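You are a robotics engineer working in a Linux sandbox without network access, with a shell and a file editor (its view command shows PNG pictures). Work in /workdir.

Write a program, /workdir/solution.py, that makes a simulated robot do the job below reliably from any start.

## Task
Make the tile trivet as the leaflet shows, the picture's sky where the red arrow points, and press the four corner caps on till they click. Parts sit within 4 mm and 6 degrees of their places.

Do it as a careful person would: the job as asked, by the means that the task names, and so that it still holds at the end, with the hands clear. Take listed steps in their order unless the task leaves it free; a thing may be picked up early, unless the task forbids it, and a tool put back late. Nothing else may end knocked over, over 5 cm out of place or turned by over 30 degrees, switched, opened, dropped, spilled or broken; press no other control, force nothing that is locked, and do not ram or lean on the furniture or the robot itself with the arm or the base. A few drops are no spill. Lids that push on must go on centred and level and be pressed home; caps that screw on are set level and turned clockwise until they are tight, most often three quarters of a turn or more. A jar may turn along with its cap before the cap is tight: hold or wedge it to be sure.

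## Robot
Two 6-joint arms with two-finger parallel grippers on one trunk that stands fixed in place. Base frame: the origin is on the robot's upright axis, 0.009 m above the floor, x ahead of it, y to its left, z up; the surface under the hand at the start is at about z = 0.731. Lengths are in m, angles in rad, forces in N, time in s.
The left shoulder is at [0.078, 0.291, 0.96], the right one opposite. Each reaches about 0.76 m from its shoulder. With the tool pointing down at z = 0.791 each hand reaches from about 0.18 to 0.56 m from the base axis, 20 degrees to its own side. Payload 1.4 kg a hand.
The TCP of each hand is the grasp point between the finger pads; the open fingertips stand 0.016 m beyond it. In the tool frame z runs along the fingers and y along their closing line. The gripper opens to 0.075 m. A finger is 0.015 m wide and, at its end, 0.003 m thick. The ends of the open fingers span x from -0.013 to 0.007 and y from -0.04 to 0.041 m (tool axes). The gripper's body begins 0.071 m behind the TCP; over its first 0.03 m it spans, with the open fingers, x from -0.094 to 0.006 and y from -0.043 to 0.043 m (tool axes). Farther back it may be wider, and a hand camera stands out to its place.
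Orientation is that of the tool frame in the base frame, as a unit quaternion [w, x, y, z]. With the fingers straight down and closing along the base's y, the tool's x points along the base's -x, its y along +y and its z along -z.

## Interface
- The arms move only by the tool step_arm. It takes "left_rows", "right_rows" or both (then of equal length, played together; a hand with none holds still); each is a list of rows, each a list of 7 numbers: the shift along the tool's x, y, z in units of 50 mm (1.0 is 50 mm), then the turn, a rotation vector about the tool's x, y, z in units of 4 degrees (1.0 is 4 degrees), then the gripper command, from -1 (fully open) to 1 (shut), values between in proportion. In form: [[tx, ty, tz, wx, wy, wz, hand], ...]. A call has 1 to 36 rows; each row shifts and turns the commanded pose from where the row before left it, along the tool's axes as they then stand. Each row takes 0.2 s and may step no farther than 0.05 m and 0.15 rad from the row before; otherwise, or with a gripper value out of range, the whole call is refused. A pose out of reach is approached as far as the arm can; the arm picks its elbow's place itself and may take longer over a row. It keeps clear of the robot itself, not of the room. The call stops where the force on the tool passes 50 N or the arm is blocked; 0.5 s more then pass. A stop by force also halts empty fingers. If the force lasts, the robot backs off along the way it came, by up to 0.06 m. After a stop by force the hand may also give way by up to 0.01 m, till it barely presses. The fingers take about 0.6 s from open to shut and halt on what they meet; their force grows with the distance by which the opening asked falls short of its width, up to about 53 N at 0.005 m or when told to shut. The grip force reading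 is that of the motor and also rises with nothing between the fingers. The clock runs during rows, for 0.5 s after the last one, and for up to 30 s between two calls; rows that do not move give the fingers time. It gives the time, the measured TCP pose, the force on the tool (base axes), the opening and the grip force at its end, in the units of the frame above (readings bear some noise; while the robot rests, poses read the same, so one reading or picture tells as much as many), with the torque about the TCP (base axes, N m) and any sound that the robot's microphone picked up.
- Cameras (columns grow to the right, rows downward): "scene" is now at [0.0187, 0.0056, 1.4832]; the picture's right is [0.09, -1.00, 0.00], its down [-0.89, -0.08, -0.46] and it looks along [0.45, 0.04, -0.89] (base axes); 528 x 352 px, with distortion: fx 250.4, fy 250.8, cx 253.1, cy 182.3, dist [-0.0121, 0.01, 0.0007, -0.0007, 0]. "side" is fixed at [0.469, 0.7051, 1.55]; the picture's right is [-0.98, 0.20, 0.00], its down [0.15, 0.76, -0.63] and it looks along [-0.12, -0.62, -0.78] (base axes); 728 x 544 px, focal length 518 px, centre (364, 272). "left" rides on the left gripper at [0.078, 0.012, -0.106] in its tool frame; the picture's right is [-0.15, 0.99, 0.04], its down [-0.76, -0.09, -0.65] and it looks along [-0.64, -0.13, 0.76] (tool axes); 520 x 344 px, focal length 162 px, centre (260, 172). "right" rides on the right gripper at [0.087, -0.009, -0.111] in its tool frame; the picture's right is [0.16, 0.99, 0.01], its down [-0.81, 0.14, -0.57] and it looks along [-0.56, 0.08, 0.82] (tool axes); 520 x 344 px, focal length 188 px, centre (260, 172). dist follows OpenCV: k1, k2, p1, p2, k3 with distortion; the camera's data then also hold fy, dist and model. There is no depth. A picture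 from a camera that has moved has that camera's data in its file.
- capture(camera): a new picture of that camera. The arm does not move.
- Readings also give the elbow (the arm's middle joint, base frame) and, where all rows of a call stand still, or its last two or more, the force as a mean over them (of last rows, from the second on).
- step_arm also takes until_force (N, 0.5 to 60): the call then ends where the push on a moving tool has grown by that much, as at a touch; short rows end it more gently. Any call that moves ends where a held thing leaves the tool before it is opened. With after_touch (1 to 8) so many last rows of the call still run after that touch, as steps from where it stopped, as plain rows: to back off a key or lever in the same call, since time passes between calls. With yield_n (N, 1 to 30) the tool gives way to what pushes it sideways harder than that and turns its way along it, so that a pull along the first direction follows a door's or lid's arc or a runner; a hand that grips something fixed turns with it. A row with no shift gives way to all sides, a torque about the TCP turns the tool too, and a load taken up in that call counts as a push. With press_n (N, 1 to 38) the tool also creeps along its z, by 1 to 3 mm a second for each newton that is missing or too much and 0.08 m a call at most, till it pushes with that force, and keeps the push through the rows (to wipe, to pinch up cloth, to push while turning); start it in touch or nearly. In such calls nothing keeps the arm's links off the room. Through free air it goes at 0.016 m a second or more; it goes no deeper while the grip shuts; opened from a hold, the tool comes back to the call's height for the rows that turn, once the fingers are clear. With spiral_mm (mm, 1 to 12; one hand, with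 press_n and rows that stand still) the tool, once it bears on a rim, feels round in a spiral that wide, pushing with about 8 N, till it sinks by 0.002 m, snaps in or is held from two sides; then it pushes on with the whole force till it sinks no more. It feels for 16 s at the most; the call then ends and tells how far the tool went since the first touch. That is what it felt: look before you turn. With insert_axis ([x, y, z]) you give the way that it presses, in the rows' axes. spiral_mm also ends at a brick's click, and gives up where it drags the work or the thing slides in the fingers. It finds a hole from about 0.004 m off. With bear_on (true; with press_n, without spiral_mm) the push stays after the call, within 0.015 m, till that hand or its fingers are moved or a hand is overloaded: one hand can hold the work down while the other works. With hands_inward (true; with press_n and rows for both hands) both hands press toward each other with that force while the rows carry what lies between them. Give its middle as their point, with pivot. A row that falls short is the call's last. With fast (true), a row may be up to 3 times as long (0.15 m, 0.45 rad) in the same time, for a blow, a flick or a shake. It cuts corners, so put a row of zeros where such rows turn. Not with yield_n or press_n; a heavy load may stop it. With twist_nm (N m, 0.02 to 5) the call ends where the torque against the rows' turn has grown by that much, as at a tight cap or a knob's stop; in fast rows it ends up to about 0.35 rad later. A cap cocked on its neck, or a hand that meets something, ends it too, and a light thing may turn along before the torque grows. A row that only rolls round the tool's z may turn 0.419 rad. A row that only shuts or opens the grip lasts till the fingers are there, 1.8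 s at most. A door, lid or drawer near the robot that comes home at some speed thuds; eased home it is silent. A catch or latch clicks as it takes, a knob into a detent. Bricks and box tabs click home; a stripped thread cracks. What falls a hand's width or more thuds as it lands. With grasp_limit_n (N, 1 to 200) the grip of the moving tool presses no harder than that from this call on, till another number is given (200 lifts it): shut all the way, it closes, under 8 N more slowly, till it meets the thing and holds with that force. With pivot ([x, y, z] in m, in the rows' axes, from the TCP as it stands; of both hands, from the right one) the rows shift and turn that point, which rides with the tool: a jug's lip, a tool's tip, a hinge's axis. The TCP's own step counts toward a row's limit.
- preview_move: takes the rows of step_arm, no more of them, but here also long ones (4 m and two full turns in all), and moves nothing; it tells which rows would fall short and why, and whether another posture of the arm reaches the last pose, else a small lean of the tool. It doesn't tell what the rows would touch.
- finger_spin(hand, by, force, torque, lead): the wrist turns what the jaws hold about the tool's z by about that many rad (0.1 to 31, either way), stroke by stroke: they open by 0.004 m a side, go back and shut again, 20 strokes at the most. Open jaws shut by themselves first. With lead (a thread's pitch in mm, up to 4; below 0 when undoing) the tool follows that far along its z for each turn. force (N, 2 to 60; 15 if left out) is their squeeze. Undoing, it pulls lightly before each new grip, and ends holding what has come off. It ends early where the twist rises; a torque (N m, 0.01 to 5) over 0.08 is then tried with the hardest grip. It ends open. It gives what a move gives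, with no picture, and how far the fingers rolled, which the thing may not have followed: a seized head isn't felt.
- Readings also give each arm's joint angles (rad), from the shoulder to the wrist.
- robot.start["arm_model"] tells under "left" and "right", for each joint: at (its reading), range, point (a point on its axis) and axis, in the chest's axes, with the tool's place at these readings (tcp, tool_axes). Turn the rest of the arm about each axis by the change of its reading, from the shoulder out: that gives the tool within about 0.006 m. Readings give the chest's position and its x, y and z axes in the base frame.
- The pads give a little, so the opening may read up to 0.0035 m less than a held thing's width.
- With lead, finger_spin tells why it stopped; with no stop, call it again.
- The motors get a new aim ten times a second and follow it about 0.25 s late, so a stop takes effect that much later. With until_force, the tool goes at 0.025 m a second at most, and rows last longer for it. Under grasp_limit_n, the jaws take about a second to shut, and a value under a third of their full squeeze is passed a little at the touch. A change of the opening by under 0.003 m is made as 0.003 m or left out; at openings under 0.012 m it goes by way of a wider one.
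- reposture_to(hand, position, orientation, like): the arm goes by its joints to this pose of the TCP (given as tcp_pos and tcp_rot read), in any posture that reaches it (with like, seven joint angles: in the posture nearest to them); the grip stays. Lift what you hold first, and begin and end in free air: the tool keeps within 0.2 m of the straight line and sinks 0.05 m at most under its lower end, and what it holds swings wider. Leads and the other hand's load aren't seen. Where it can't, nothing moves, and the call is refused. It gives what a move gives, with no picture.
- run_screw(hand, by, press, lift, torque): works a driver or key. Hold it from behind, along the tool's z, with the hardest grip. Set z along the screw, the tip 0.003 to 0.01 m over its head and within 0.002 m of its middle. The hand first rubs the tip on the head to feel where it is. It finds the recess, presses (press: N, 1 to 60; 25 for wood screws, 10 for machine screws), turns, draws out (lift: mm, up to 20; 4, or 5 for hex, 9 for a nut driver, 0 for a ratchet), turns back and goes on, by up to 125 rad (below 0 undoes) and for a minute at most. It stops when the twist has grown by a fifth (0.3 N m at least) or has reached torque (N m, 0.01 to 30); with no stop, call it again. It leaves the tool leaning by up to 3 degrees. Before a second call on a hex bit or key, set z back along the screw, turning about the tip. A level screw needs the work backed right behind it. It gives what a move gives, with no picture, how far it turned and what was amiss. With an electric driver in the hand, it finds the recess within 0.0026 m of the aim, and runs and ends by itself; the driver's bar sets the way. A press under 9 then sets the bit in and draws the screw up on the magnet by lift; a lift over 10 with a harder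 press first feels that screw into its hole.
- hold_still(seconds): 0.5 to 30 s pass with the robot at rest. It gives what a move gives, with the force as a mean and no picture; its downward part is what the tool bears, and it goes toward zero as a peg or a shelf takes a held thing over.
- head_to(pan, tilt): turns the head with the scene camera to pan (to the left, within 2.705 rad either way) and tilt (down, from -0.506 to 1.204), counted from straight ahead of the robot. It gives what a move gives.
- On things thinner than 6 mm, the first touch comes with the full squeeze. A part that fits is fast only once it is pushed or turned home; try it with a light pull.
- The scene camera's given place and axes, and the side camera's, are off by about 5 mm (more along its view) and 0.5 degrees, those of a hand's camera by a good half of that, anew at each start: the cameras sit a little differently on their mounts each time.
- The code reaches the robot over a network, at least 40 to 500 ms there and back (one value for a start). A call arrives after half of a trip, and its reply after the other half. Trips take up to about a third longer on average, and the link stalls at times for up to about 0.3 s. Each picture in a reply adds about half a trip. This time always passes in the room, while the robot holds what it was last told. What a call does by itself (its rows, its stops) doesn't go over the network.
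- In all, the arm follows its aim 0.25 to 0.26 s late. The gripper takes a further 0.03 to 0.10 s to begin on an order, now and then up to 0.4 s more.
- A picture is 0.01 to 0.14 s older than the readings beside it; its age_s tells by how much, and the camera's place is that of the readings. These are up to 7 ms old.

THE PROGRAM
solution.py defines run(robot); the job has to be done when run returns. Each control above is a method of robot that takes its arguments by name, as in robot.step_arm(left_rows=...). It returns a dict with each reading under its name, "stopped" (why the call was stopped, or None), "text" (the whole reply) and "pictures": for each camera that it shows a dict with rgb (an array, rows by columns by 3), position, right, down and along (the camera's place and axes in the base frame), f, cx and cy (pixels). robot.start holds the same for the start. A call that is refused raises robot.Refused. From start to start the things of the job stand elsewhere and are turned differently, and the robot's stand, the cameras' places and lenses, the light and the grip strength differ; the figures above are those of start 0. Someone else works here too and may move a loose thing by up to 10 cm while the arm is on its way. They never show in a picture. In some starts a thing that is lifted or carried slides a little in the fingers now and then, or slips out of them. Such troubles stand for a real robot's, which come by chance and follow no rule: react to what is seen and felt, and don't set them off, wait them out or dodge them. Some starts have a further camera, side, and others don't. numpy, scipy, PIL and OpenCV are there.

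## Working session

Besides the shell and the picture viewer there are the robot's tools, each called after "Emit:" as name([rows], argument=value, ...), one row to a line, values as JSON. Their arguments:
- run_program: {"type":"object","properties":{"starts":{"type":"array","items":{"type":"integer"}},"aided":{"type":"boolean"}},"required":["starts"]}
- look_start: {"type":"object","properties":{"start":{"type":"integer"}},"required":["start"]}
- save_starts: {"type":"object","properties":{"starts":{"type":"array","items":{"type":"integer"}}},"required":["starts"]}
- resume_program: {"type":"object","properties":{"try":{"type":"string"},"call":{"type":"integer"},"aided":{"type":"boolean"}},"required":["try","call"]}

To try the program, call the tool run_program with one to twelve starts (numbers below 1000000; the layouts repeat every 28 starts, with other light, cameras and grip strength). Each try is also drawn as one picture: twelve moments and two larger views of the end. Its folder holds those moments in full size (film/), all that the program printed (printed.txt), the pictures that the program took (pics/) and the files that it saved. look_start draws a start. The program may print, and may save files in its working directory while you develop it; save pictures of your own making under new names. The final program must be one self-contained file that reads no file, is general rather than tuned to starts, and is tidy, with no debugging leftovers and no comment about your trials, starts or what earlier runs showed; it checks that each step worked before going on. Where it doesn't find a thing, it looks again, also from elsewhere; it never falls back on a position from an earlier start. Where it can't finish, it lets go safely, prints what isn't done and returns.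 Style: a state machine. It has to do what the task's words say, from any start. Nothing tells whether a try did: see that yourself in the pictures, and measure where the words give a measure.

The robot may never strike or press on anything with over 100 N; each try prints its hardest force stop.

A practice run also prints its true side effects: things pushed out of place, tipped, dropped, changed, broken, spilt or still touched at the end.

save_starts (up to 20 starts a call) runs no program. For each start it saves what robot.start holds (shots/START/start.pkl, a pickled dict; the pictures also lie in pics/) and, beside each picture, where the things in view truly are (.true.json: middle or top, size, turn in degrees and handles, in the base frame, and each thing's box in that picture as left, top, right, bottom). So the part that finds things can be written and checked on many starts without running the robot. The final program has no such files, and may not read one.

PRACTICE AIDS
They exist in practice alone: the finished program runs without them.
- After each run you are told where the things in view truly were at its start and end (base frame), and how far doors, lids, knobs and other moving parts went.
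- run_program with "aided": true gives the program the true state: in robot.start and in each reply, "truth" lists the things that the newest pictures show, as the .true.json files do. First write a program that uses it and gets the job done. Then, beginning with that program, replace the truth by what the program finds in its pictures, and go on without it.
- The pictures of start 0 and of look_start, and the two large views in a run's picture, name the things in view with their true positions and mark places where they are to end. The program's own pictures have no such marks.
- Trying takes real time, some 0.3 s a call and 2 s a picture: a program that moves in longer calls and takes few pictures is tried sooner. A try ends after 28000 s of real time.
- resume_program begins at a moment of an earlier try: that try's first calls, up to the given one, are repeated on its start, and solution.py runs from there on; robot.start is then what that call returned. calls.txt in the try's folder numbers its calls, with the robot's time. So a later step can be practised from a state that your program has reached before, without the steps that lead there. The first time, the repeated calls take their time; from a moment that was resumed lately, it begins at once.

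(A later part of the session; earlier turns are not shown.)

```bash
cd /workdir && cat src/60*.py
```

```text
# ---------------------------------------------------------------- planning

HOVER = 0.045
JAW_ROOM = 0.009
LAST_PUSH = 0.013
WRIST_RADIUS = 0.08
EASY_BEND = 0.85  # of the elbow
COMPASS = np.arange(0, 360, 15) * DEG
CARRY_TILTS = np.array([-30, -15, 0, 10, 20, 30, 38, 45]) * DEG
BUILD_TILTS = np.array([-10, 0, 5, 10, 15, 20, 25, 30]) * DEG
# Costs rank the ways to do a thing: about 0 is easy, 10 is risky.
DETOUR_COST, AWKWARD_SLOT, AWKWARD_GRASP, HOPELESS = 4.0, 3.0, 9.0, 100.0
Move = collections.namedtuple("Move", "cost arm part grasp goal")


def cheapest(moves):
    return min(moves, key=lambda move: move.cost)


def hand_points(opening):
    """Points on the gripper, its camera and that camera's line of sight, in the tool's frame."""
    finger = MM * np.array([[7, 0, 16], [-7, 0, 16], [7, 3, 16], [0, 3, 16], [-7, 3, 16], [-17, 3, 6],
                            [-32, 4, -9], [-55, 15, -32], [-72, 22, -51], [-90, 30, -71], [-94, 0, -71],
                            [7, 12, -9], [7, 30, -52]])
    body = MM * np.array([[6, 46, -75], [0, 46, -105], [-94, 46, -105], [-80, 30, -170],
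                          [-10, 35, -170], [85, 25, -92], [103, 25, -105], [45, 10, -125], [16, 2, -8]])
    half = np.r_[finger + [0, opening / 2, 0], body]
    return np.r_[half, half * [1, -1, 1]]


def opening_for(shape):
    return 2 * shape.size[1] + JAW_ROOM


def grasps_for(shape, building):
    """Tool poses in the part's frame, and what each costs.

    For building, tiles are held at their upper and lower edges, and rails so that the
    hand camera sees one of their holes.
    """
    sides, offsets = np.array([0, 180]), np.zeros(1)
    if shape.kind == "cap":
        sides = np.arange(0, 360, 20)
    elif shape.kind == "tile":
        sides, offsets = (sides, [0.004]) if building else (np.arange(0, 360, 90), [-0.008, 0.004, 0.016])
    else:
        offsets = [shape.size[0] - 0.076] if building else np.linspace(-0.7, 0.7, 7) * shape.size[0]
    side, offset, tilt = combinations(sides * DEG, offsets, BUILD_TILTS if building else CARRY_TILTS)
    corner = 7 * MM * np.sin(tilt)
    spots = spin(Z, side) @ shift(corner - offset, 0, 2 * MM + np.abs(corner))
    cost = (tilt / (0.25 if building else 0.5)) ** 2 + 2 * (offset / shape.size[0]) ** 2
    return hand_at(spots, tilt), cost


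def effort(table, relief, arm, poses, opening, bend=EASY_BEND):
    """What it costs to have the hand at these poses: infinite out of reach, high among things."""
    cost = np.full(poses.shape[:-2], np.inf)
    able = arm.reaches(poses)
    able[able] = arm.reaches(raised(poses[able], HOVER))
    points = carried(poses[able], hand_points(opening))
    intrusion = np.maximum(relief[map_cells(points)] + table.height - points[..., 2], 0).max(-1, initial=0)
    elbow = arm.joints_for(poses[able])[:, 2]
    cost[able] = (np.minimum((intrusion / 0.0025) ** 2, 4000 * intrusion)
                  + 8 * np.maximum(bend - elbow, 0) + 3 * np.maximum(elbow - 2.5, 0))
    return cost


def mistrust(table, poses):
    """An added cost for hand poses like those that were tried in vain."""
    return sum(6 * (length((origin(poses) - origin(vain))[..., :2]) < 0.022)
               * (np.abs(poses[..., :3, 1] @ vain[:3, 1]) > 0.9) for vain in table.vain_tries)


def grasp_costs(table, arm, part, poses, building):
    """The cost of each grasp for the part lying at each of the poses."""
    grasps, cost = grasps_for(part.shape, building)
    hands = poses[:, None] @ grasps
    relief = table.relief(part)
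    if part.shape.kind == "cap":  # caps drag badly, so a tight grasp is the lesser evil
        relief = np.max([np.minimum(relief, 7 * MM), table.heights(part, CELL), table.fixtures], 0)
    return cost + mistrust(table, hands) + effort(table, relief, arm, hands, opening_for(part.shape))


def easiest_grasp(table, part, poses):
    return np.min([grasp_costs(table, arm, part, poses, False).min(1) for arm in table.arms], 0)


def hard_to_grasp(table, part):
    limit = AWKWARD_GRASP if table.on_table(part) else AWKWARD_SLOT
    return easiest_grasp(table, part, part.pose[None])[0] > limit


def pressing_cost(arm, poses):
    """A hard press puts the aim far beyond the hand, and even that has to keep off the robot."""
    cost, able = np.zeros(poses.shape[:-2]), arm.reaches(poses)
    joints = arm.joints_for(poses[able])
    joints += windup_for(arm.side, joints, 0.85 * HARDEST_PRESS)
    nearest = carried(forward(arm.side, joints), hand_points(0))[..., 0].min(-1)
    beyond = np.maximum(joints - JOINTS_HIGH, JOINTS_LOW - joints).max(-1)
    cost[able] = 400 * np.maximum(PLATFORM[1, 0] - nearest, 0) + 40 * np.maximum(beyond, 0)
    return cost


def entry(shape, slot):
    """Where a tile is set down: short of its slot or, as the last one of a row, below that row."""
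    width = 2 * shape.size[0]
    return slot @ (shift(-4 * MM, -width - 8 * MM) if slot[0, 3] > width else shift(4 * MM, -LAST_PUSH))


def slot_costs(table, arm, shape, slots, boards):
    """The cost of each grasp at each slot, for each pose of the board, which has to stay in sight.

    A stretched arm is the least exact, so each setback at the slot asks for more bend in the elbow.
    """
    grasps, boards = grasps_for(shape, True)[0], boards[:, None, None]
    hands = slots[:, None] @ grasps
    setbacks = sum(length(origin(vain - table.board.pose @ slots[0])) < 0.08 for vain in table.vain_tries)
    bend = EASY_BEND + 0.2 * min(setbacks, 3)
    cost = effort(table, table.fixtures, arm, boards @ hands, opening_for(shape), bend)
    if shape.kind == "tile":
        entering = boards @ entry(shape, slots[0]) @ grasps
        cost = np.maximum(cost, effort(table, table.fixtures, arm, entering, opening_for(shape), bend))
    elif shape.kind == "cap":
        cost += pressing_cost(arm, boards @ hands)
    return cost + 80 * np.maximum(length(origin(hands @ arm.mount)[..., :2]) - 0.16, 0)


def best_of(part, arm, cost, goals, grasps):
    goal, grasp = np.unravel_index(cost.argmin(), cost.shape)
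    return Move(cost.min(), arm, part, grasps[grasp], goals[goal])


def best_build(table, part, slots):
    """The cheapest way to bring the part straight to its slot."""
    board = table.board.pose
    return cheapest(best_of(part, arm, grasp_costs(table, arm, part, part.pose[None], True)
                            + slot_costs(table, arm, part.shape, slots, board[None])[0],
                            board @ slots, grasps_for(part.shape, True)[0]) for arm in table.arms)


def resting_places(table, part, reserved=False):
    """Free poses on the table for the part, and what each costs for being cramped."""
    others = [other for other in [table.board] + table.loose() if other is not part]
    room = depth_inside(table.top & ~(table.area(others, 0) | reserved) & (MAP_X > 0.2))
    turns = {"cap": [0, 90, 180, 270], "tile": np.arange(0, 360, 30), "rail": np.arange(0, 360, 15)}
    x, y, turn = combinations(np.arange(0.24, 0.58, 0.02), np.arange(-0.66, 0.6, 0.02), turns[part.shape.kind])
    poses = level(x, y, table.height, turn * DEG)
    clearance = room[map_cells(carried(poses, part.shape.underside))].min(1)
    free = np.flatnonzero(clearance >= min(0.012, clearance.max()))
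    chosen = np.random.default_rng(0).permutation(free)[:1500]
    return poses[chosen], 100 * np.maximum(0.028 - clearance[chosen], 0)


def best_detour(table, part, slots, board, reserved=False, top=UP):
    """The cheapest move to a place on the table from which the part can be built in.

    The top of a part that lies on its side is turned toward the robot.
    """
    places, cramped = resting_places(table, part, reserved)
    onward = np.min([(grasp_costs(table, arm, part, places, True)
                      + slot_costs(table, arm, part.shape, slots, board[None])[0].min(0)).min(1)
                     for arm in table.arms], 0)
    # Failing that, a place between the arms lets the other one take over.
    onward = np.minimum(onward, 10 + 30 * length(origin(places)[:, :2] - [0.33, 0]))
    later = (DETOUR_COST + cramped + onward + 2 * length(origin(places) - origin(part.pose))
             + 6 * (places @ inverse(part.pose))[:, 0, :3] @ top)
    grasps, counted_twice = grasps_for(part.shape, False)
    return cheapest(best_of(part, arm, grasp_costs(table, arm, part, part.pose[None], False) - counted_twice
                            + grasp_costs(table, arm, part, places, False) + later[:, None],
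                            places, grasps) for arm in table.arms)


def low_views(table, part):
    """An arm and two of its poses that see a cap from low down and square to each other, if any do."""
    hands = hand_at(level(*origin(part.pose), COMPASS) @ shift(0.075, 0, 0.015), 50 * DEG)
    wrists = origin(hands @ WRIST)[:, None] + np.array(circle(WRIST_RADIUS, 0))[:, :3]
    risk = 200 * table.walls[map_cells(wrists)].max(1) + mistrust(table, hands)
    costs = np.array([effort(table, table.relief(), arm, raised(hands, -8 * MM), 0) + risk for arm in table.arms])
    costs = costs[..., None] + costs[:, None] + 10 * np.cos(COMPASS[:, None] - COMPASS) ** 2
    which, *pair = np.unravel_index(costs.argmin(), costs.shape)
    return table.arms[which], hands[pair] if costs.min() < AWKWARD_GRASP else []


def best_turn(table, part, top):
    """The cheapest way to give a fallen cap a quarter turn that brings its top up."""
    grasps, cost = grasps_for(part.shape, False)
    leaning = -(part.pose @ grasps)[:, :3, 2]
    suits = (leaning[:, 2] < np.cos(40 * DEG)) & ((leaning @ top > 0.69) | (top[2] < -0.5))
    middle = shift(z=0.85 * part.shape.size[0])
    places, cramped = resting_places(table, part)
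    moves = []
    for arm in table.arms:
        first = np.where(suits, grasp_costs(table, arm, part, part.pose[None], False)[0] - cost, np.inf)
        grasp = grasps[first.argmin()]
        axis = np.cross(UP, grasp[:3, 2])
        goals = places @ middle @ from_twist(np.r_[0, 0, 0, 85 * DEG * axis / length(axis)]) @ inverse(middle)
        later = (effort(table, table.relief(part), arm, raised(goals @ grasp, 5 * MM), opening_for(part.shape))
                 + 3 * cramped + 10 * length(origin(places) - origin(part.pose)))
        moves.append(Move(first.min() + later.min(), arm, part, grasp, goals[later.argmin()]))
    return cheapest(moves)


def touches_for(part, outward):
    """Tool poses with a shut fingertip on the part's top, the way each leans, and what it costs.

    A cap is too small for that: the fingertip goes over it and hooks behind it.
    """
    size, hooked = part.shape.size, part.shape.kind == "cap"
    spots, twists = ([0], [-90, 90]) if hooked else ([-1, 0, 1], [-90, 0, 90])
    x, y, swing, lean, twist = combinations(spots, spots, outward + np.arange(0, 360, 20) * DEG,
                                            np.array([5, 25, 42, 50, 57]) * DEG, np.array(twists) * DEG)
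    inner = np.clip(size - 0.01, 0, 0.06)
    spots = level(*carried(part.pose, np.c_[x * inner[0], y * inner[1], 0 * x + size[2]]).T, swing)
    if hooked:
        spots = spots @ shift(size[0] + 2 * MM + 6 * MM * np.tan(lean), 0, -7 * MM)
    heel = shift(7 * MM * np.cos(twist), -3 * MM * np.sin(twist))
    return hand_at(spots, lean) @ spin(Z, twist) @ heel, swing, (lean / 0.5) ** 2 + np.abs(x) + np.abs(y)


def best_drag(table, part):
    """The best way to drag a part with a fingertip, to where it is easier to grasp."""
    bearing, way = np.meshgrid(heading(table.board.pose) + np.arange(0, 360, 18) * DEG,
                               np.arange(0.025, 0.11, 0.02), indexing="ij")
    moved = shift(way * np.cos(bearing), way * np.sin(bearing)) @ part.pose
    heights, cells = table.heights(part, 0.01), map_cells(carried(moved, part.shape.underside))
    climb = np.maximum(heights[cells] - heights[map_cells(carried(part.pose, part.shape.underside))], 0)
    floor = heights[map_cells(origin(moved))]
    crossing = (3000 * (climb + 0.02 * ~table.top[cells]).mean(2).cumsum(1) + 10 * way
                + 1000 * np.abs(heights[cells] - floor[..., None]).mean(2)
                + len(table.vain_tries) * np.random.default_rng(len(table.vain_tries)).random((len(way), 1)))
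    moved, goals = moved.reshape(-1, 4, 4), flat(moved, table.height + floor).reshape(-1, 4, 4)
    later = np.minimum(easiest_grasp(table, part, goals), 20 + 60 * length(origin(goals)[:, :2] - [0.35, 0]))
    relief, moves = table.relief(part), []
    for arm in table.arms:
        away = origin(part.pose) - SHOULDERS[arm.side]
        hands, swing, cost = touches_for(part, np.arctan2(away[1], away[0]))
        cost += effort(table, relief, arm, hands, 0) + mistrust(table, hands)
        best = cost.argsort()[:60]
        touches = inverse(part.pose) @ hands[best]
        cost = cost[best] + effort(table, relief, arm, moved[:, None] @ touches, 0)
        if part.shape.kind == "cap":
            cost += 40 * (1 + np.cos(bearing.reshape(-1, 1) - swing[best]))
        moves.append(best_of(part, arm, cost + (later + crossing.ravel())[:, None], goals, touches))
    return cheapest(moves)


def step_costs(table, steps, boards):
    """What each of the steps costs at best, for each pose of the board."""
    shapes = {part.name: part.shape for part in table.parts}
    return np.array([np.min([(slot_costs(table, arm, shapes[name], slots[:1], boards)[:, 0]
                              + grasps_for(shapes[name], True)[1]).min(1) for arm in table.arms], 0)
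                     for name, slots in steps])


def awkwardness(table, steps, boards):
    work = step_costs(table, steps, boards).clip(0, 10)
    return 0.5 * work.sum(0) + 5 * np.maximum(work - AWKWARD_SLOT / 2, 0).sum(0)


def best_tow(table, steps):
    """The best way to pull the board by a peg into easier reach, and the area that it sweeps.

    Its cost is negative if the tow is worth while.
    """
    board = table.board
    present = awkwardness(table, steps, board.pose[None])
    side, tilt = combinations(np.arange(0, 360, 30) * DEG, np.array([0, 20]) * DEG)
    bearing = np.arange(0, 360, 20) * DEG
    pull = 0.02 * np.c_[np.cos(bearing), np.sin(bearing), 0 * bearing]
    crowd = np.array([carried(part.pose, part.shape.underside) for part in table.loose()])
    tows = []
    for peg in [origin(slots[0]) for name, slots in steps if name == "cap"]:
        stages = [board.pose]
        for _ in range(7):  # the board swings into line behind the peg
            hitch = origin(stages[-1] @ shift(*peg))
            turn = np.cross(hitch - origin(stages[-1]), pull)[:, 2] / (2 * peg @ peg)
            stages.append(level(*(hitch + pull).T, heading(stages[-1]) + turn) @ shift(*-peg))
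        stages = np.array(stages[1:])
        near = np.abs(carried(inverse(stages)[:, :, None], crowd)) < board.shape.size + [4 * MM, 4 * MM, 1]
        crossed = np.logical_or.accumulate(near.all(4).any(3)).sum(2).ravel()
        goals = stages.reshape(-1, 4, 4)
        overhang = (~table.top[map_cells(carried(goals, board.shape.underside))]).sum(1)
        later = (awkwardness(table, steps, goals) - present + DETOUR_COST + 2.5 * crossed
                 + 3 * overhang + 15 * length(origin(goals) - origin(board.pose)))
        grasps = hand_at(shift(*peg) @ spin(Z, side) @ shift(3 * MM * tilt, 0, 1.5 * MM + 7 * MM * tilt), tilt)
        for arm in table.arms:
            cost = effort(table, table.fixtures, arm, np.r_[[board.pose], goals][:, None] @ grasps, 0.02)
            cost = cost[0] + cost[1:] + 4 * tilt + later[:, None]
            far, direction = np.unravel_index(cost.min(1).argmin(), stages.shape[:2])
            tows.append((best_of(board, arm, cost, goals, grasps), stages[:far + 1, direction]))
    tow, stages = min(tows, key=lambda option: option[0].cost)
    return tow, table.area([board], 4 * MM, stages @ inverse(board.pose))


def leaflet(unit):
    """The steps in their order: the part's name and the poses on the board that it may take."""
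    def slots(x, y, z, turns):
        return level(x * unit, y * unit, z * unit, np.array(turns) * DEG)

    side, top = PEGS[1]
    packed = TILE_WIDTH * np.array([0.5, 1.5, 2.5])  # the tiles get pushed against the rails
    xs, ys = np.r_[packed - FIELD[0], FIELD[0] - packed[0]], FIELD[1] - packed
    return ([("short rail", slots(x, 0, 0, [90, 270])) for x in (-side, side)]
            + [("long rail", slots(0, top, 0, [0, 180]))]
            + [(f"tile {column + 1} of row {row + 1}", slots(x, y, 0, [0]))
               for row, y in enumerate(ys) for column, x in enumerate(xs)]
            + [("long rail", slots(0, -top, 0, [0, 180]))]
            + [("cap", slots(*peg, RAIL_HEIGHT, np.arange(0, 360, 20))) for peg in PEGS])
```

```bash
cd /workdir && cat src/75*.py src/80*.py src/90*.py
```

```text
# ---------------------------------------------------------------- building

MOST_PECKS = 20
PROBE_HEIGHT, PROBE_GIVE = 0.012, 1.7 * MM


class Builder(Handler):
    """Fits the parts to the board."""

    def sight_board(self, view):
        """The board's pose as the working arm's camera sees it now."""
        arm, board = self.arm, self.table.board
        others = [(part.shape, arm.pose @ arm.hold if part is arm.load else part.pose)
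                  for part in self.table.loose()]
        pose, share = view.measure(board.shape, board.pose, others)
        for enough, *scope in (0.78, 0.03, SMALL_TURNS["board"], 2 * MM), (0.5, 0.14, WIDE_TURNS, 4 * MM):
            if share < enough:
                guess, _ = view.search(board.shape, board.pose, *scope)
                rival, its_share = view.measure(board.shape, guess, others)
                if its_share > share + min(4 * length(origin(rival) - origin(pose)), 0.1):
                    pose, share = rival, its_share
        moved = length(origin(pose) - origin(board.pose))
        if share >= 0.5:
            board.pose = flat(pose, board.pose[2, 3])
        if share < 0.5 or moved > 0.04:
            raise Setback("the board is not where it was")
        return pose

    def hand_to(self, arm, hand, opening):
        """Lowers the empty hand to a pose on the board; returns that pose in the base frame."""
        arm.opening = opening
        self.call(arm, raised(self.table.board.pose @ hand, 0.022))
        hand = self.sight_board(arm.look()) @ hand
        arm.settle(raised(hand, 0.014), 2.5 * MM)
        arm.settle(hand, 1.4 * MM)
        return hand

    def fingers_to(self, spot, turns=(0, 180), pressing=False):
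        """Brings the handier arm's shut fingers to a spot on the board, a flat side toward its y."""
        turn, tilt, roll = combinations(np.array(turns) * DEG, BUILD_TILTS, np.array([-10, 0, 10]) * DEG)
        hands = hand_at(spot @ spin(Z, turn) @ shift(z=7 * MM * np.abs(np.sin(tilt))), tilt, roll)
        poses = self.table.board.pose @ hands
        costs = np.array([effort(self.table, self.table.fixtures, arm, poses, 0)
                          + 0.2 * length(arm.joints_for(poses) - arm.joints) + 2 * (arm is not self.arm)
                          + (tilt / 0.3) ** 2 + (roll / 0.12) ** 2 + pressing * pressing_cost(arm, poses)
                          for arm in self.arms])
        if np.isinf(costs.min()):
            raise Setback("the board is out of reach")
        which, best = np.unravel_index(costs.argmin(), costs.shape)
        return self.hand_to(self.arms[which], hands[best], 0)

    def probe(self, above):
        """Presses down from a pose just above a face; returns how much higher that is than thought."""
        self.arm.nudge(-2 * PROBE_HEIGHT * UP)
        gap = PROBE_HEIGHT + PROBE_GIVE - (above - self.arm.pose)[2, 3]
        self.rise(0.025)
        return gap

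    def gauge(self, arm):
        """Sets the fingertips on the bare board, to learn how far they stand out."""
        x, y, turn, tilt = combinations([-0.06, 0, 0.06], [-0.04, 0, 0.04], np.arange(0, 360, 30) * DEG,
                                        BUILD_TILTS)
        hands = hand_at(level(x, y, PROBE_HEIGHT + 7 * MM * np.abs(np.sin(tilt)), turn), tilt)
        cost = effort(self.table, self.table.relief(), arm, self.table.board.pose @ hands, 0) + (tilt / 0.2) ** 2
        if cost.min() < AWKWARD_GRASP:
            gap = self.probe(self.hand_to(arm, hands[cost.argmin()], 0))
            arm.overhang = np.clip(arm.overhang + 0.9 * gap, -8 * MM, 8 * MM)

    def tow(self, move):
        """Pulls the board along the table by one of its pegs."""
        arm = move.arm
        self.hand_to(arm, move.grasp, 0.02)
        arm.grip(0)
        if not 2 * MM < arm.width < 0.01:
            raise Setback("the fingers missed the peg")
        goal = move.goal @ move.grasp
        strain = arm.settle(raised(goal, arm.pose[2, 3] - goal[2, 3]), 5 * MM, most_strain=0.1)
        arm.nudge(-0.8 * strain, 0.01)
        self.let_go(0.025)

    def align(self, goal, tolerance):
        """Steers the held part to a pose over the board by eye; returns the board's pose."""
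        arm = self.arm
        for attempt in range(10):
            view = arm.look()
            self.check_hold(view)
            board = self.sight_board(view)
            if self.miss(board @ goal) < tolerance * (1 + 0.15 * attempt):
                return board
            self.steer(board @ goal, tolerance, (1, 0.8) if attempt < 3 else (0.6, 0.5, 0.5, 0.5))
        raise Setback(f"the {arm.load.name} does not come to rest over its place")

    def steer(self, place, tolerance, gains):
        """Brings the held part to a place by the arm's readings; a stretched arm needs low gains."""
        arm = self.arm
        for gain in gains:
            if self.miss(place) > tolerance:
                arm.go(arm.pose @ from_twist(gain * between(arm.pose, place @ inverse(arm.hold))))

    def offset(self, place):
        """How far the two ends of the held part are from a place, in its axes."""
        ends = np.outer([-1, 1], [self.arm.load.shape.size[0], 0, 0])
        return carried(inverse(place) @ self.arm.pose @ self.arm.hold, ends) - ends

    def miss(self, place):
        return length(self.offset(place) * [1, 1, 0.4]).max()

    def release(self, slot):
        """Lets go of the held part on the board."""
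        self.arm.load.pose = flat(self.arm.pose @ self.arm.hold, (self.table.board.pose @ slot)[2, 3])
        self.let_go()

    def thread(self, slot):
        """Lowers the held rail onto its pegs; returns its slot's pose in the base frame."""
        arm = self.arm
        peg_top = PEG_HEIGHT * self.table.unit - arm.load.shape.boxes[-1, 0, 2]
        for _ in range(4):
            place = self.align(raised(slot, peg_top + 4 * MM), 0.9 * MM) @ slot
            arm.nudge(-UP * 0.015, 0.004)
            for radius in 4 * MM, 7 * MM, 10 * MM, 13 * MM:
                if self.offset(place)[:, 2].max() > peg_top - 5 * MM:
                    arm.stir(radius)
            if self.offset(place)[:, 2].max() < peg_top - 5 * MM:
                return place
            arm.nudge(UP * 0.014)
        raise Setback("the rail does not go onto its pegs")

    def fit_rail(self, part, slot):
        """Threads a rail onto its two pegs, presses it down and feels that it is."""
        place = self.thread(slot)
        tiled = any(other.shape.kind == "tile" for other in self.table.built())
        self.touch_down(max(self.offset(place)[:, 2].mean() - tiled * TILE_HEIGHT * self.table.unit, 0))
        if self.offset(place)[:, 2].mean() > 4.5 * MM:  # a half lap may have caught on its mate
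            self.arm.stir(6 * MM)
        self.release(slot)
        for along in 0, 0.7, -0.7, 0:
            top = slot @ shift(*part.shape.size * [along, 0, 1])
            gap = self.probe(self.fingers_to(raised(top, PROBE_HEIGHT), range(0, 360, 30)))
            if along == 0 and abs(gap) < 3.3 * MM:
                return
        raise Setback("the rail does not go all the way down")

    def push_tile(self, slot, turn, way):
        """Pushes a tile home along its y, turned by turn, from this far out."""
        spot = slot @ spin(Z, turn) @ shift(0, -TILE_WIDTH / 2 * self.table.unit - way - 0.011, 3 * MM)
        self.fingers_to(spot)
        direction = (self.table.board.pose @ spot)[:3, 1]
        self.arm.nudge(direction * (way + 0.014))
        self.arm.nudge(-direction * 0.011)
        self.rise(0.025)

    def misplacement(self, view, board, part, slot):
        """How far a tile lies from its slot (x, y and turn), and how sure that is."""
        whole, place = self.table.board.shape, board @ slot
        guess, score = view.search(whole.joined(part.shape, slot).excerpt(part.shape, slot), place,
                                   0.015, SMALL_TURNS["tile"], 1.5 * MM)
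        pose, share = view.measure(part.shape, guess)
        return between(place, pose if share > 0.7 else guess)[[0, 1, 5]], score

    def true_up(self, part, slot):
        """Looks at a tile on the board and pushes it until it sits in its slot."""
        for tolerance in np.array([1.8, 2.2, 2.6, 3, 3.5]) * MM:
            view = self.arm.look()
            (x, y, turn), score = self.misplacement(view, self.sight_board(view), part, slot)
            if score < FAIR_LIKENESS:
                break
            if max(abs(x), abs(y), abs(turn) * 0.04) < tolerance:
                return
            if x > tolerance and slot[0, 3] < TILE_WIDTH * self.table.unit:
                self.push_tile(slot @ shift(0, y), np.pi / 2, x)
            else:
                self.push_tile(slot, 0, max(-y, 0) + 2 * MM)
        raise Setback(f"the {part.name} is not in its place")

    def slide_in(self, start, way):
        """Slides a row's last tile up along the right rail, past its neighbour's corner."""
        arm, right, up = self.arm, start[:3, 0], start[:3, 1]
        for sideways in np.array([9, -4, -2, -2, 6, 4]) * MM:
            arm.nudge(right * sideways)
            arm.nudge(up * 0.02)
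            if self.offset(start)[:, 1].mean() > 0.012:
                arm.nudge(up * (way - 0.02))
                return
            arm.nudge(-up * 0.02)
        raise Setback("the row's last tile does not go in")

    def lay_tile(self, part, slot):
        """Sets a tile against its neighbour or rail, short of its place, and pushes it home."""
        column, start = round(slot[0, 3] / (TILE_WIDTH * self.table.unit) + 1.5), entry(part.shape, slot)
        self.align(raised(start, 0.019), 2 * MM)
        board = self.align(raised(start, 2.5 * MM), 1.3 * MM)
        if column == 3:
            self.slide_in(board @ start, (slot - start)[1, 3] - LAST_PUSH)
        else:
            self.arm.nudge(board[:3, 0] * -9 * MM)
        self.touch_down(1 * MM)
        _, y, height = self.offset(board @ slot).mean(0)
        if height > 5 * MM:
            raise Setback(f"the {part.name} rests on something")
        self.release(slot)
        self.push_tile(slot, 0, -y)
        if column == 2:
            self.push_tile(slot, np.pi / 2, 0)
        self.true_up(part, slot)

    def peck(self, slot):
        """Dabs the held cap down where its peg most likely is, until it drops over it."""
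        arm, hover, on_top = self.arm, shift(z=0.012), 6.5 * MM
        grid = np.arange(-4.5, 5, 0.5) * MM
        spots = np.c_[tuple(combinations(grid, grid))]
        chance = 1 / (1 + (length(spots) / (3 * MM)) ** 2) ** 2
        for attempt in range(MOST_PECKS):
            if attempt % 4 == 0:
                place = self.align(slot @ hover, 1.5 * MM) @ slot
            aim = place @ shift(*spots[chance.argmax()])
            self.steer(aim @ hover, 0.9 * MM, (1, 0.8, 0.6, 0.6))
            arm.go(raised(aim, 2 * MM) @ inverse(arm.hold), 0.004)
            chance *= 1 - 0.8 * np.exp(-(length(spots - self.offset(place).mean(0)[:2]) / (1.8 * MM)) ** 2)
            arm.press(4)
            x, y, height = self.offset(place).mean(0)
            if arm.clicked or height < on_top - 3.5 * MM and np.hypot(x, y) < 6 * MM and arm.holds():
                return
            on_top = np.clip(height, on_top, 0.01)
            arm.press(0)
            arm.nudge(origin(hover))
        raise Setback("the cap does not go onto its peg")

    def press_cap(self, part, slot):
        """Sets a cap on its peg and presses it, at last from on top, until it clicks."""
        self.arm.clicked = False
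        self.peck(slot)
        clicked = self.arm.press_home()
        self.release(slot)
        for _ in range(2):
            if not clicked:
                self.fingers_to(raised(slot, part.shape.size[2] + 4 * MM), range(0, 360, 30), pressing=True)
                self.arm.clicked = False
                clicked = self.arm.press_home()
                self.rise(0.025)
        if not clicked:
            raise Setback("the cap does not click")
# ---------------------------------------------------------------- the job

MOST_SETBACKS, MOST_MOVES, MOST_INSPECTIONS = 12, 50, 4  # for one step of the leaflet


def lookouts(arm, board):
    """Poses well above the table from which the arm's camera sees the board, the best first."""
    random = np.random.default_rng(1)
    x, y, z, turn, tilt, roll = random.uniform([-0.2, -0.2, 0.07, -2.6, -0.3, -0.45],
                                               [0.06, 0.2, 0.18, 2.6, 0.7, 0.45], (8000, 6)).T
    poses = hand_at(shift(*origin(board)) @ level(x, y, z, turn), tilt, roll)
    poses = poses[arm.reaches(poses, 0.1)]
    hand = carried(poses, hand_points(0))
    poses = poses[(hand[..., 0].min(1) > 0.22) & (hand[..., 0].max(1) < board[0, 3] + 0.12)
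                  & (hand[..., 2].min(1) > board[2, 3] + 0.06)]
    marks = carried(board, np.c_[tuple(combinations(np.linspace(-0.1, 0.1, 7), np.linspace(-0.08, 0.08, 5), 0))])
    arm.grip(0)
    shown = arm.look().shows(carried(arm.pose @ inverse(poses), marks)).mean(1)
    sight = origin(poses @ arm.mount) - origin(board)
    good = (shown > 0.8) & (length(sight) < 0.33) & (sight[:, 2] > 0.6 * length(sight))
    if not good.any():
        raise Setback("the board is too far away to look at")
    return poses[good][(length(sight) + length(sight[:, :2]) - 10 * shown)[good].argsort()]


def varied(arm, poses, count):
    """So many of the poses, with postures as different as can be."""
    joints = arm.joints_for(poses) * [3, 2, 1.5, 1.5, 2, 0.8]
    chosen = [length(joints - joints.mean(0)).argmin()]
    while len(chosen) < count:
        chosen.append(length(joints[:, None] - joints[chosen]).min(1).argmax())
    return poses[sorted(chosen, key=lambda index: joints[index, 5])]


class Job(Builder):
    """The state machine. Each state is a method that returns the next one, or None at the end."""

    def __init__(self, robot):
        super().__init__(robot)
        self.steps, self.done = leaflet(MM), []
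        self.move, self.ungauged, self.maybe_fallen = None, list(self.arms), []
        self.setbacks = self.moves = self.unseen = self.inspections_due = 0

    def run(self, state):
        while state:
            try:
                state = state()
            except (Setback, self.robot.Refused) as trouble:
                print("Setback:", trouble)
                self.setbacks += 1
                state = self.recover if self.setbacks < MOST_SETBACKS else self.give_up

    def measure_up(self):
        """Finds the board, and from views of it the kit's scale and the arms' errors."""
        scene = self.overview([0.0, 0.0, 0.4, -0.4][self.setbacks % 4])
        face = TABLE_HEIGHT + BOARD_HEIGHT * MM
        eye, seen = origin(scene.pose), find_board(scene, board_shape(1), face)
        scale = (eye[2] - face) / (eye[2] - seen[2, 3])
        board = rough = level(*eye + scale * (origin(seen) - eye), heading(seen))
        looks = []
        for arm in self.arms:
            for pose in varied(arm, lookouts(arm, board), 12 + self.setbacks):
                self.call(arm, pose)
                view = arm.look()
                looks.append((arm, arm.joints, arm.mount, view))
        scene = self.overview(self.pan)
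        if length(between(seen, find_board(scene, board_shape(1), face))[[0, 1, 5]] * [1, 1, 0.1]) > 3 * MM:
            raise Setback("the board was moved")
        for least in 1, 3, 8:  # each round makes the board easier to find in the next
            board, factor = calibrate(sightings_in(looks, board_shape(scale), board, least), rough)
        table = Table(self.arms, scale * factor, board)
        self.scene_error = (inverse(scene.pose) @ board
                            @ inverse(find_board(scene, table.board.shape, face)) @ scene.pose)
        table.find_surface(self.overview())
        self.table, self.steps, self.setbacks = table, leaflet(table.unit), 0
        return self.survey

    def survey(self):
        """Brings the knowledge of the table up to date."""
        if not self.steps:
            return self.finish
        table, view = self.table, self.overview()
        table.review(view, undisturbed=not self.setbacks)
        table.discover([view], GOOD_LIKENESS)
        self.unseen = min(self.unseen, len(table.missing()))
        return self.plan if self.wanted() and len(table.missing()) == self.unseen else self.look_around

    def look_around(self):
        """Searches for missing parts from elsewhere: with the head turned, then with the hands."""
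        table = self.table
        views = [self.overview(pan) for pan in (0.55, -0.55, 0.0)][::-1]
        table.discover(views, GOOD_LIKENESS)
        if table.missing():
            views.append(self.view_board())
            if table.missing()[-1].name == "cap":
                table.spot_on_board(views[-1], table.missing()[-1])
        if table.missing():
            for arm in self.arms:
                arm.opening, outward = 0, np.sign(SHOULDERS[arm.side][1])
                for y in 0.58, 0.36, 0.12:
                    self.call(arm, hand_at(level(0.32, y * outward, table.height + 0.13, 1.2 * outward)))
                    views.append(arm.look())
            table.discover(views, FAIR_LIKENESS)
        self.unseen = len(table.missing())
        return self.plan

    def plan(self):
        """Chooses the next move: first room and reach for the board, then the leaflet's step."""
        table = self.table
        self.moves += 1
        if self.moves > MOST_MOVES:
            return self.give_up
        if self.ungauged:
            return self.feel_board
        board, reserved = table.board.pose, False
        in_the_way = ([part for part in table.loose() if not table.on_table(part)]
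                      or table.lying_in(table.area([table.board], -6 * MM)))
        if not in_the_way and step_costs(table, self.steps, board[None]).max() > AWKWARD_SLOT:
            self.move, swept = best_tow(table, self.steps)
            if self.move.cost < 0:
                board, reserved, in_the_way = self.move.goal, swept, table.lying_in(swept)
                if not in_the_way:
                    return self.move_board
        parts = in_the_way or self.wanted()
        if not parts:
            raise Setback(f"no {self.steps[0][0]} in sight")
        if not in_the_way and self.inspections_due and self.laid_tiles() and self.steps[0][0] != "cap":
            return self.inspect
        options, slots = [], dict(self.steps[::-1])
        for part in parts:
            if not in_the_way:
                options.append((best_build(table, part, slots[part.name]), self.build))
            if min((move.cost for move, _ in options), default=np.inf) > DETOUR_COST:
                options.append((best_detour(table, part, slots[part.name], board, reserved), self.move_over))
        if all(hard_to_grasp(table, part) for part in parts):
            options += [(best_drag(table, part), self.draw_in) for part in parts]
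        self.move, state = min(options, key=lambda option: option[0].cost)
        if self.move.cost > HOPELESS:
            self.table.doubt(self.move.part)
            raise Setback(f"cannot get at the {self.move.part.name}")
        return self.right_cap if state == self.build and self.move.part in self.maybe_fallen else state

    def feel_board(self):
        if self.setbacks < 3:
            self.gauge(self.ungauged[-1])
        self.ungauged.pop()
        return self.survey

    def move_board(self):
        self.tow(self.move)
        self.table.board.pose = self.move.goal
        return self.survey

    def draw_in(self):
        self.suspect_caps()
        self.drag(self.move)
        return self.survey

    def move_over(self):
        self.pick(self.move)
        self.put_down(self.move.goal)
        return self.survey

    def right_cap(self):
        """Sees how a cap lies and turns it toward upright; short of room, moves it elsewhere first."""
        table, part = self.table, self.move.part
        top = self.cap_top(part)
        if top[2] > 0.5 or not top.any() and self.moves > MOST_MOVES / 5:
            self.maybe_fallen.remove(part)
            return self.build
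        self.move = best_turn(table, part, top)
        if self.move.cost > AWKWARD_GRASP:
            self.move = best_detour(table, part, self.steps[0][1], table.board.pose,
                                    table.area([table.board, part], 0.07) | (MAP_X < 0.28) | (MAP_X > 0.5), top)
        return self.move_over

    def build(self):
        """Does the leaflet's next step."""
        _, arm, part, _, goal = self.move
        board = self.table.board
        slot = inverse(board.pose) @ goal
        self.pick(self.move)
        self.travel(arm, raised(goal @ inverse(arm.hold), 0.036))
        self.inspections_due = MOST_INSPECTIONS
        {"rail": self.fit_rail, "tile": self.lay_tile, "cap": self.press_cap}[part.shape.kind](part, slot)
        self.done.append((self.steps.pop(0), part, board.shape))
        part.slot, board.shape = slot, board.shape.joined(part.shape, slot)
        self.setbacks = self.moves = 0
        self.table.vain_tries.clear()
        if part.shape.kind != "tile" or len(self.laid_tiles()) % 4:
            self.inspections_due = 0  # only after a setback or a full row
        return self.survey

    def inspect(self):
        """Looks over the laid tiles; one that has shifted is pushed back, one that is gone laid anew."""
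        self.inspections_due -= 1
        board, (gone, shifted) = self.table.board, self.faults()
        in_front = [part for part in self.laid_tiles()[-4:] if part in shifted]
        if gone:
            while gone[0].slot is not None:
                step, part, board.shape = self.done.pop()
                part.slot = None
                self.steps.insert(0, step)
        elif in_front:
            self.true_up(in_front[0], in_front[0].slot)
        else:
            self.inspections_due = 0
        return self.survey

    def recover(self):
        """Gets the working hand empty and clear of the work."""
        arm, table = self.arm, self.table
        if table is None:
            return self.measure_up
        table.vain_tries.append(arm.pose)
        self.suspect_caps()
        if arm.holds():
            self.rise(0.03)
            places, cramped = resting_places(table, arm.load)
            hands = places @ inverse(arm.hold)
            cost = (effort(table, table.relief(arm.load), arm, hands, arm.width + JAW_ROOM) + cramped
                    + mistrust(table, hands) + 5 * length(origin(places) - origin(arm.pose)))
            self.put_down(places[cost.argmin()])
        elif arm.pose[2, 3] < table.height + 0.12:
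            self.let_go()
        arm.load = arm.hold = None
        return self.survey

    def finish(self):
        """Takes a last look at the trivet and clears the hands."""
        self.overview()
        for part in self.faults()[0]:
            print("Not done: the", part.name, "is out of its place")
        self.overview()

    def give_up(self):
        print("Not done:", ", ".join(name for name, _ in self.steps))
        for leave in self.recover, self.overview:
            try:
                leave()
            except (Setback, self.robot.Refused) as trouble:
                print("While clearing the hands:", trouble)

    def suspect_caps(self):
        """A cap that is dragged or dropped may fall over, and caps cannot be told apart."""
        if self.move and self.move.part.name == "cap":
            self.maybe_fallen = [part for part in self.table.parts if part.name == "cap"]

    def wanted(self):
        """The loose parts that would do for the next step."""
        return [part for part in self.table.loose() if part.name == self.steps[0][0]]

    def laid_tiles(self):
        return [part for part in self.table.built() if part.shape.kind == "tile"]

    def view_board(self):
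        """A picture of the whole board from the nearer hand."""
        board = self.table.board.pose
        arm = min(self.arms, key=lambda arm: length(origin(board) - SHOULDERS[arm.side]))
        self.park(arm)
        self.call(arm, lookouts(arm, board)[0])
        return arm.look()

    def faults(self):
        """The laid tiles that are gone, and those that have shifted."""
        view = self.view_board()
        board, gone, shifted = self.sight_board(view), [], []
        for part in self.laid_tiles():
            (x, y, turn), score = self.misplacement(view, board, part, part.slot)
            if score < 0.3:
                gone.append(part)
            elif np.hypot(x, y) > 4 * MM or abs(turn) > 6.5 * DEG:
                shifted.append(part)
        return gone, shifted
def run(robot):
    job = Job(robot)
    job.run(job.measure_up)
```

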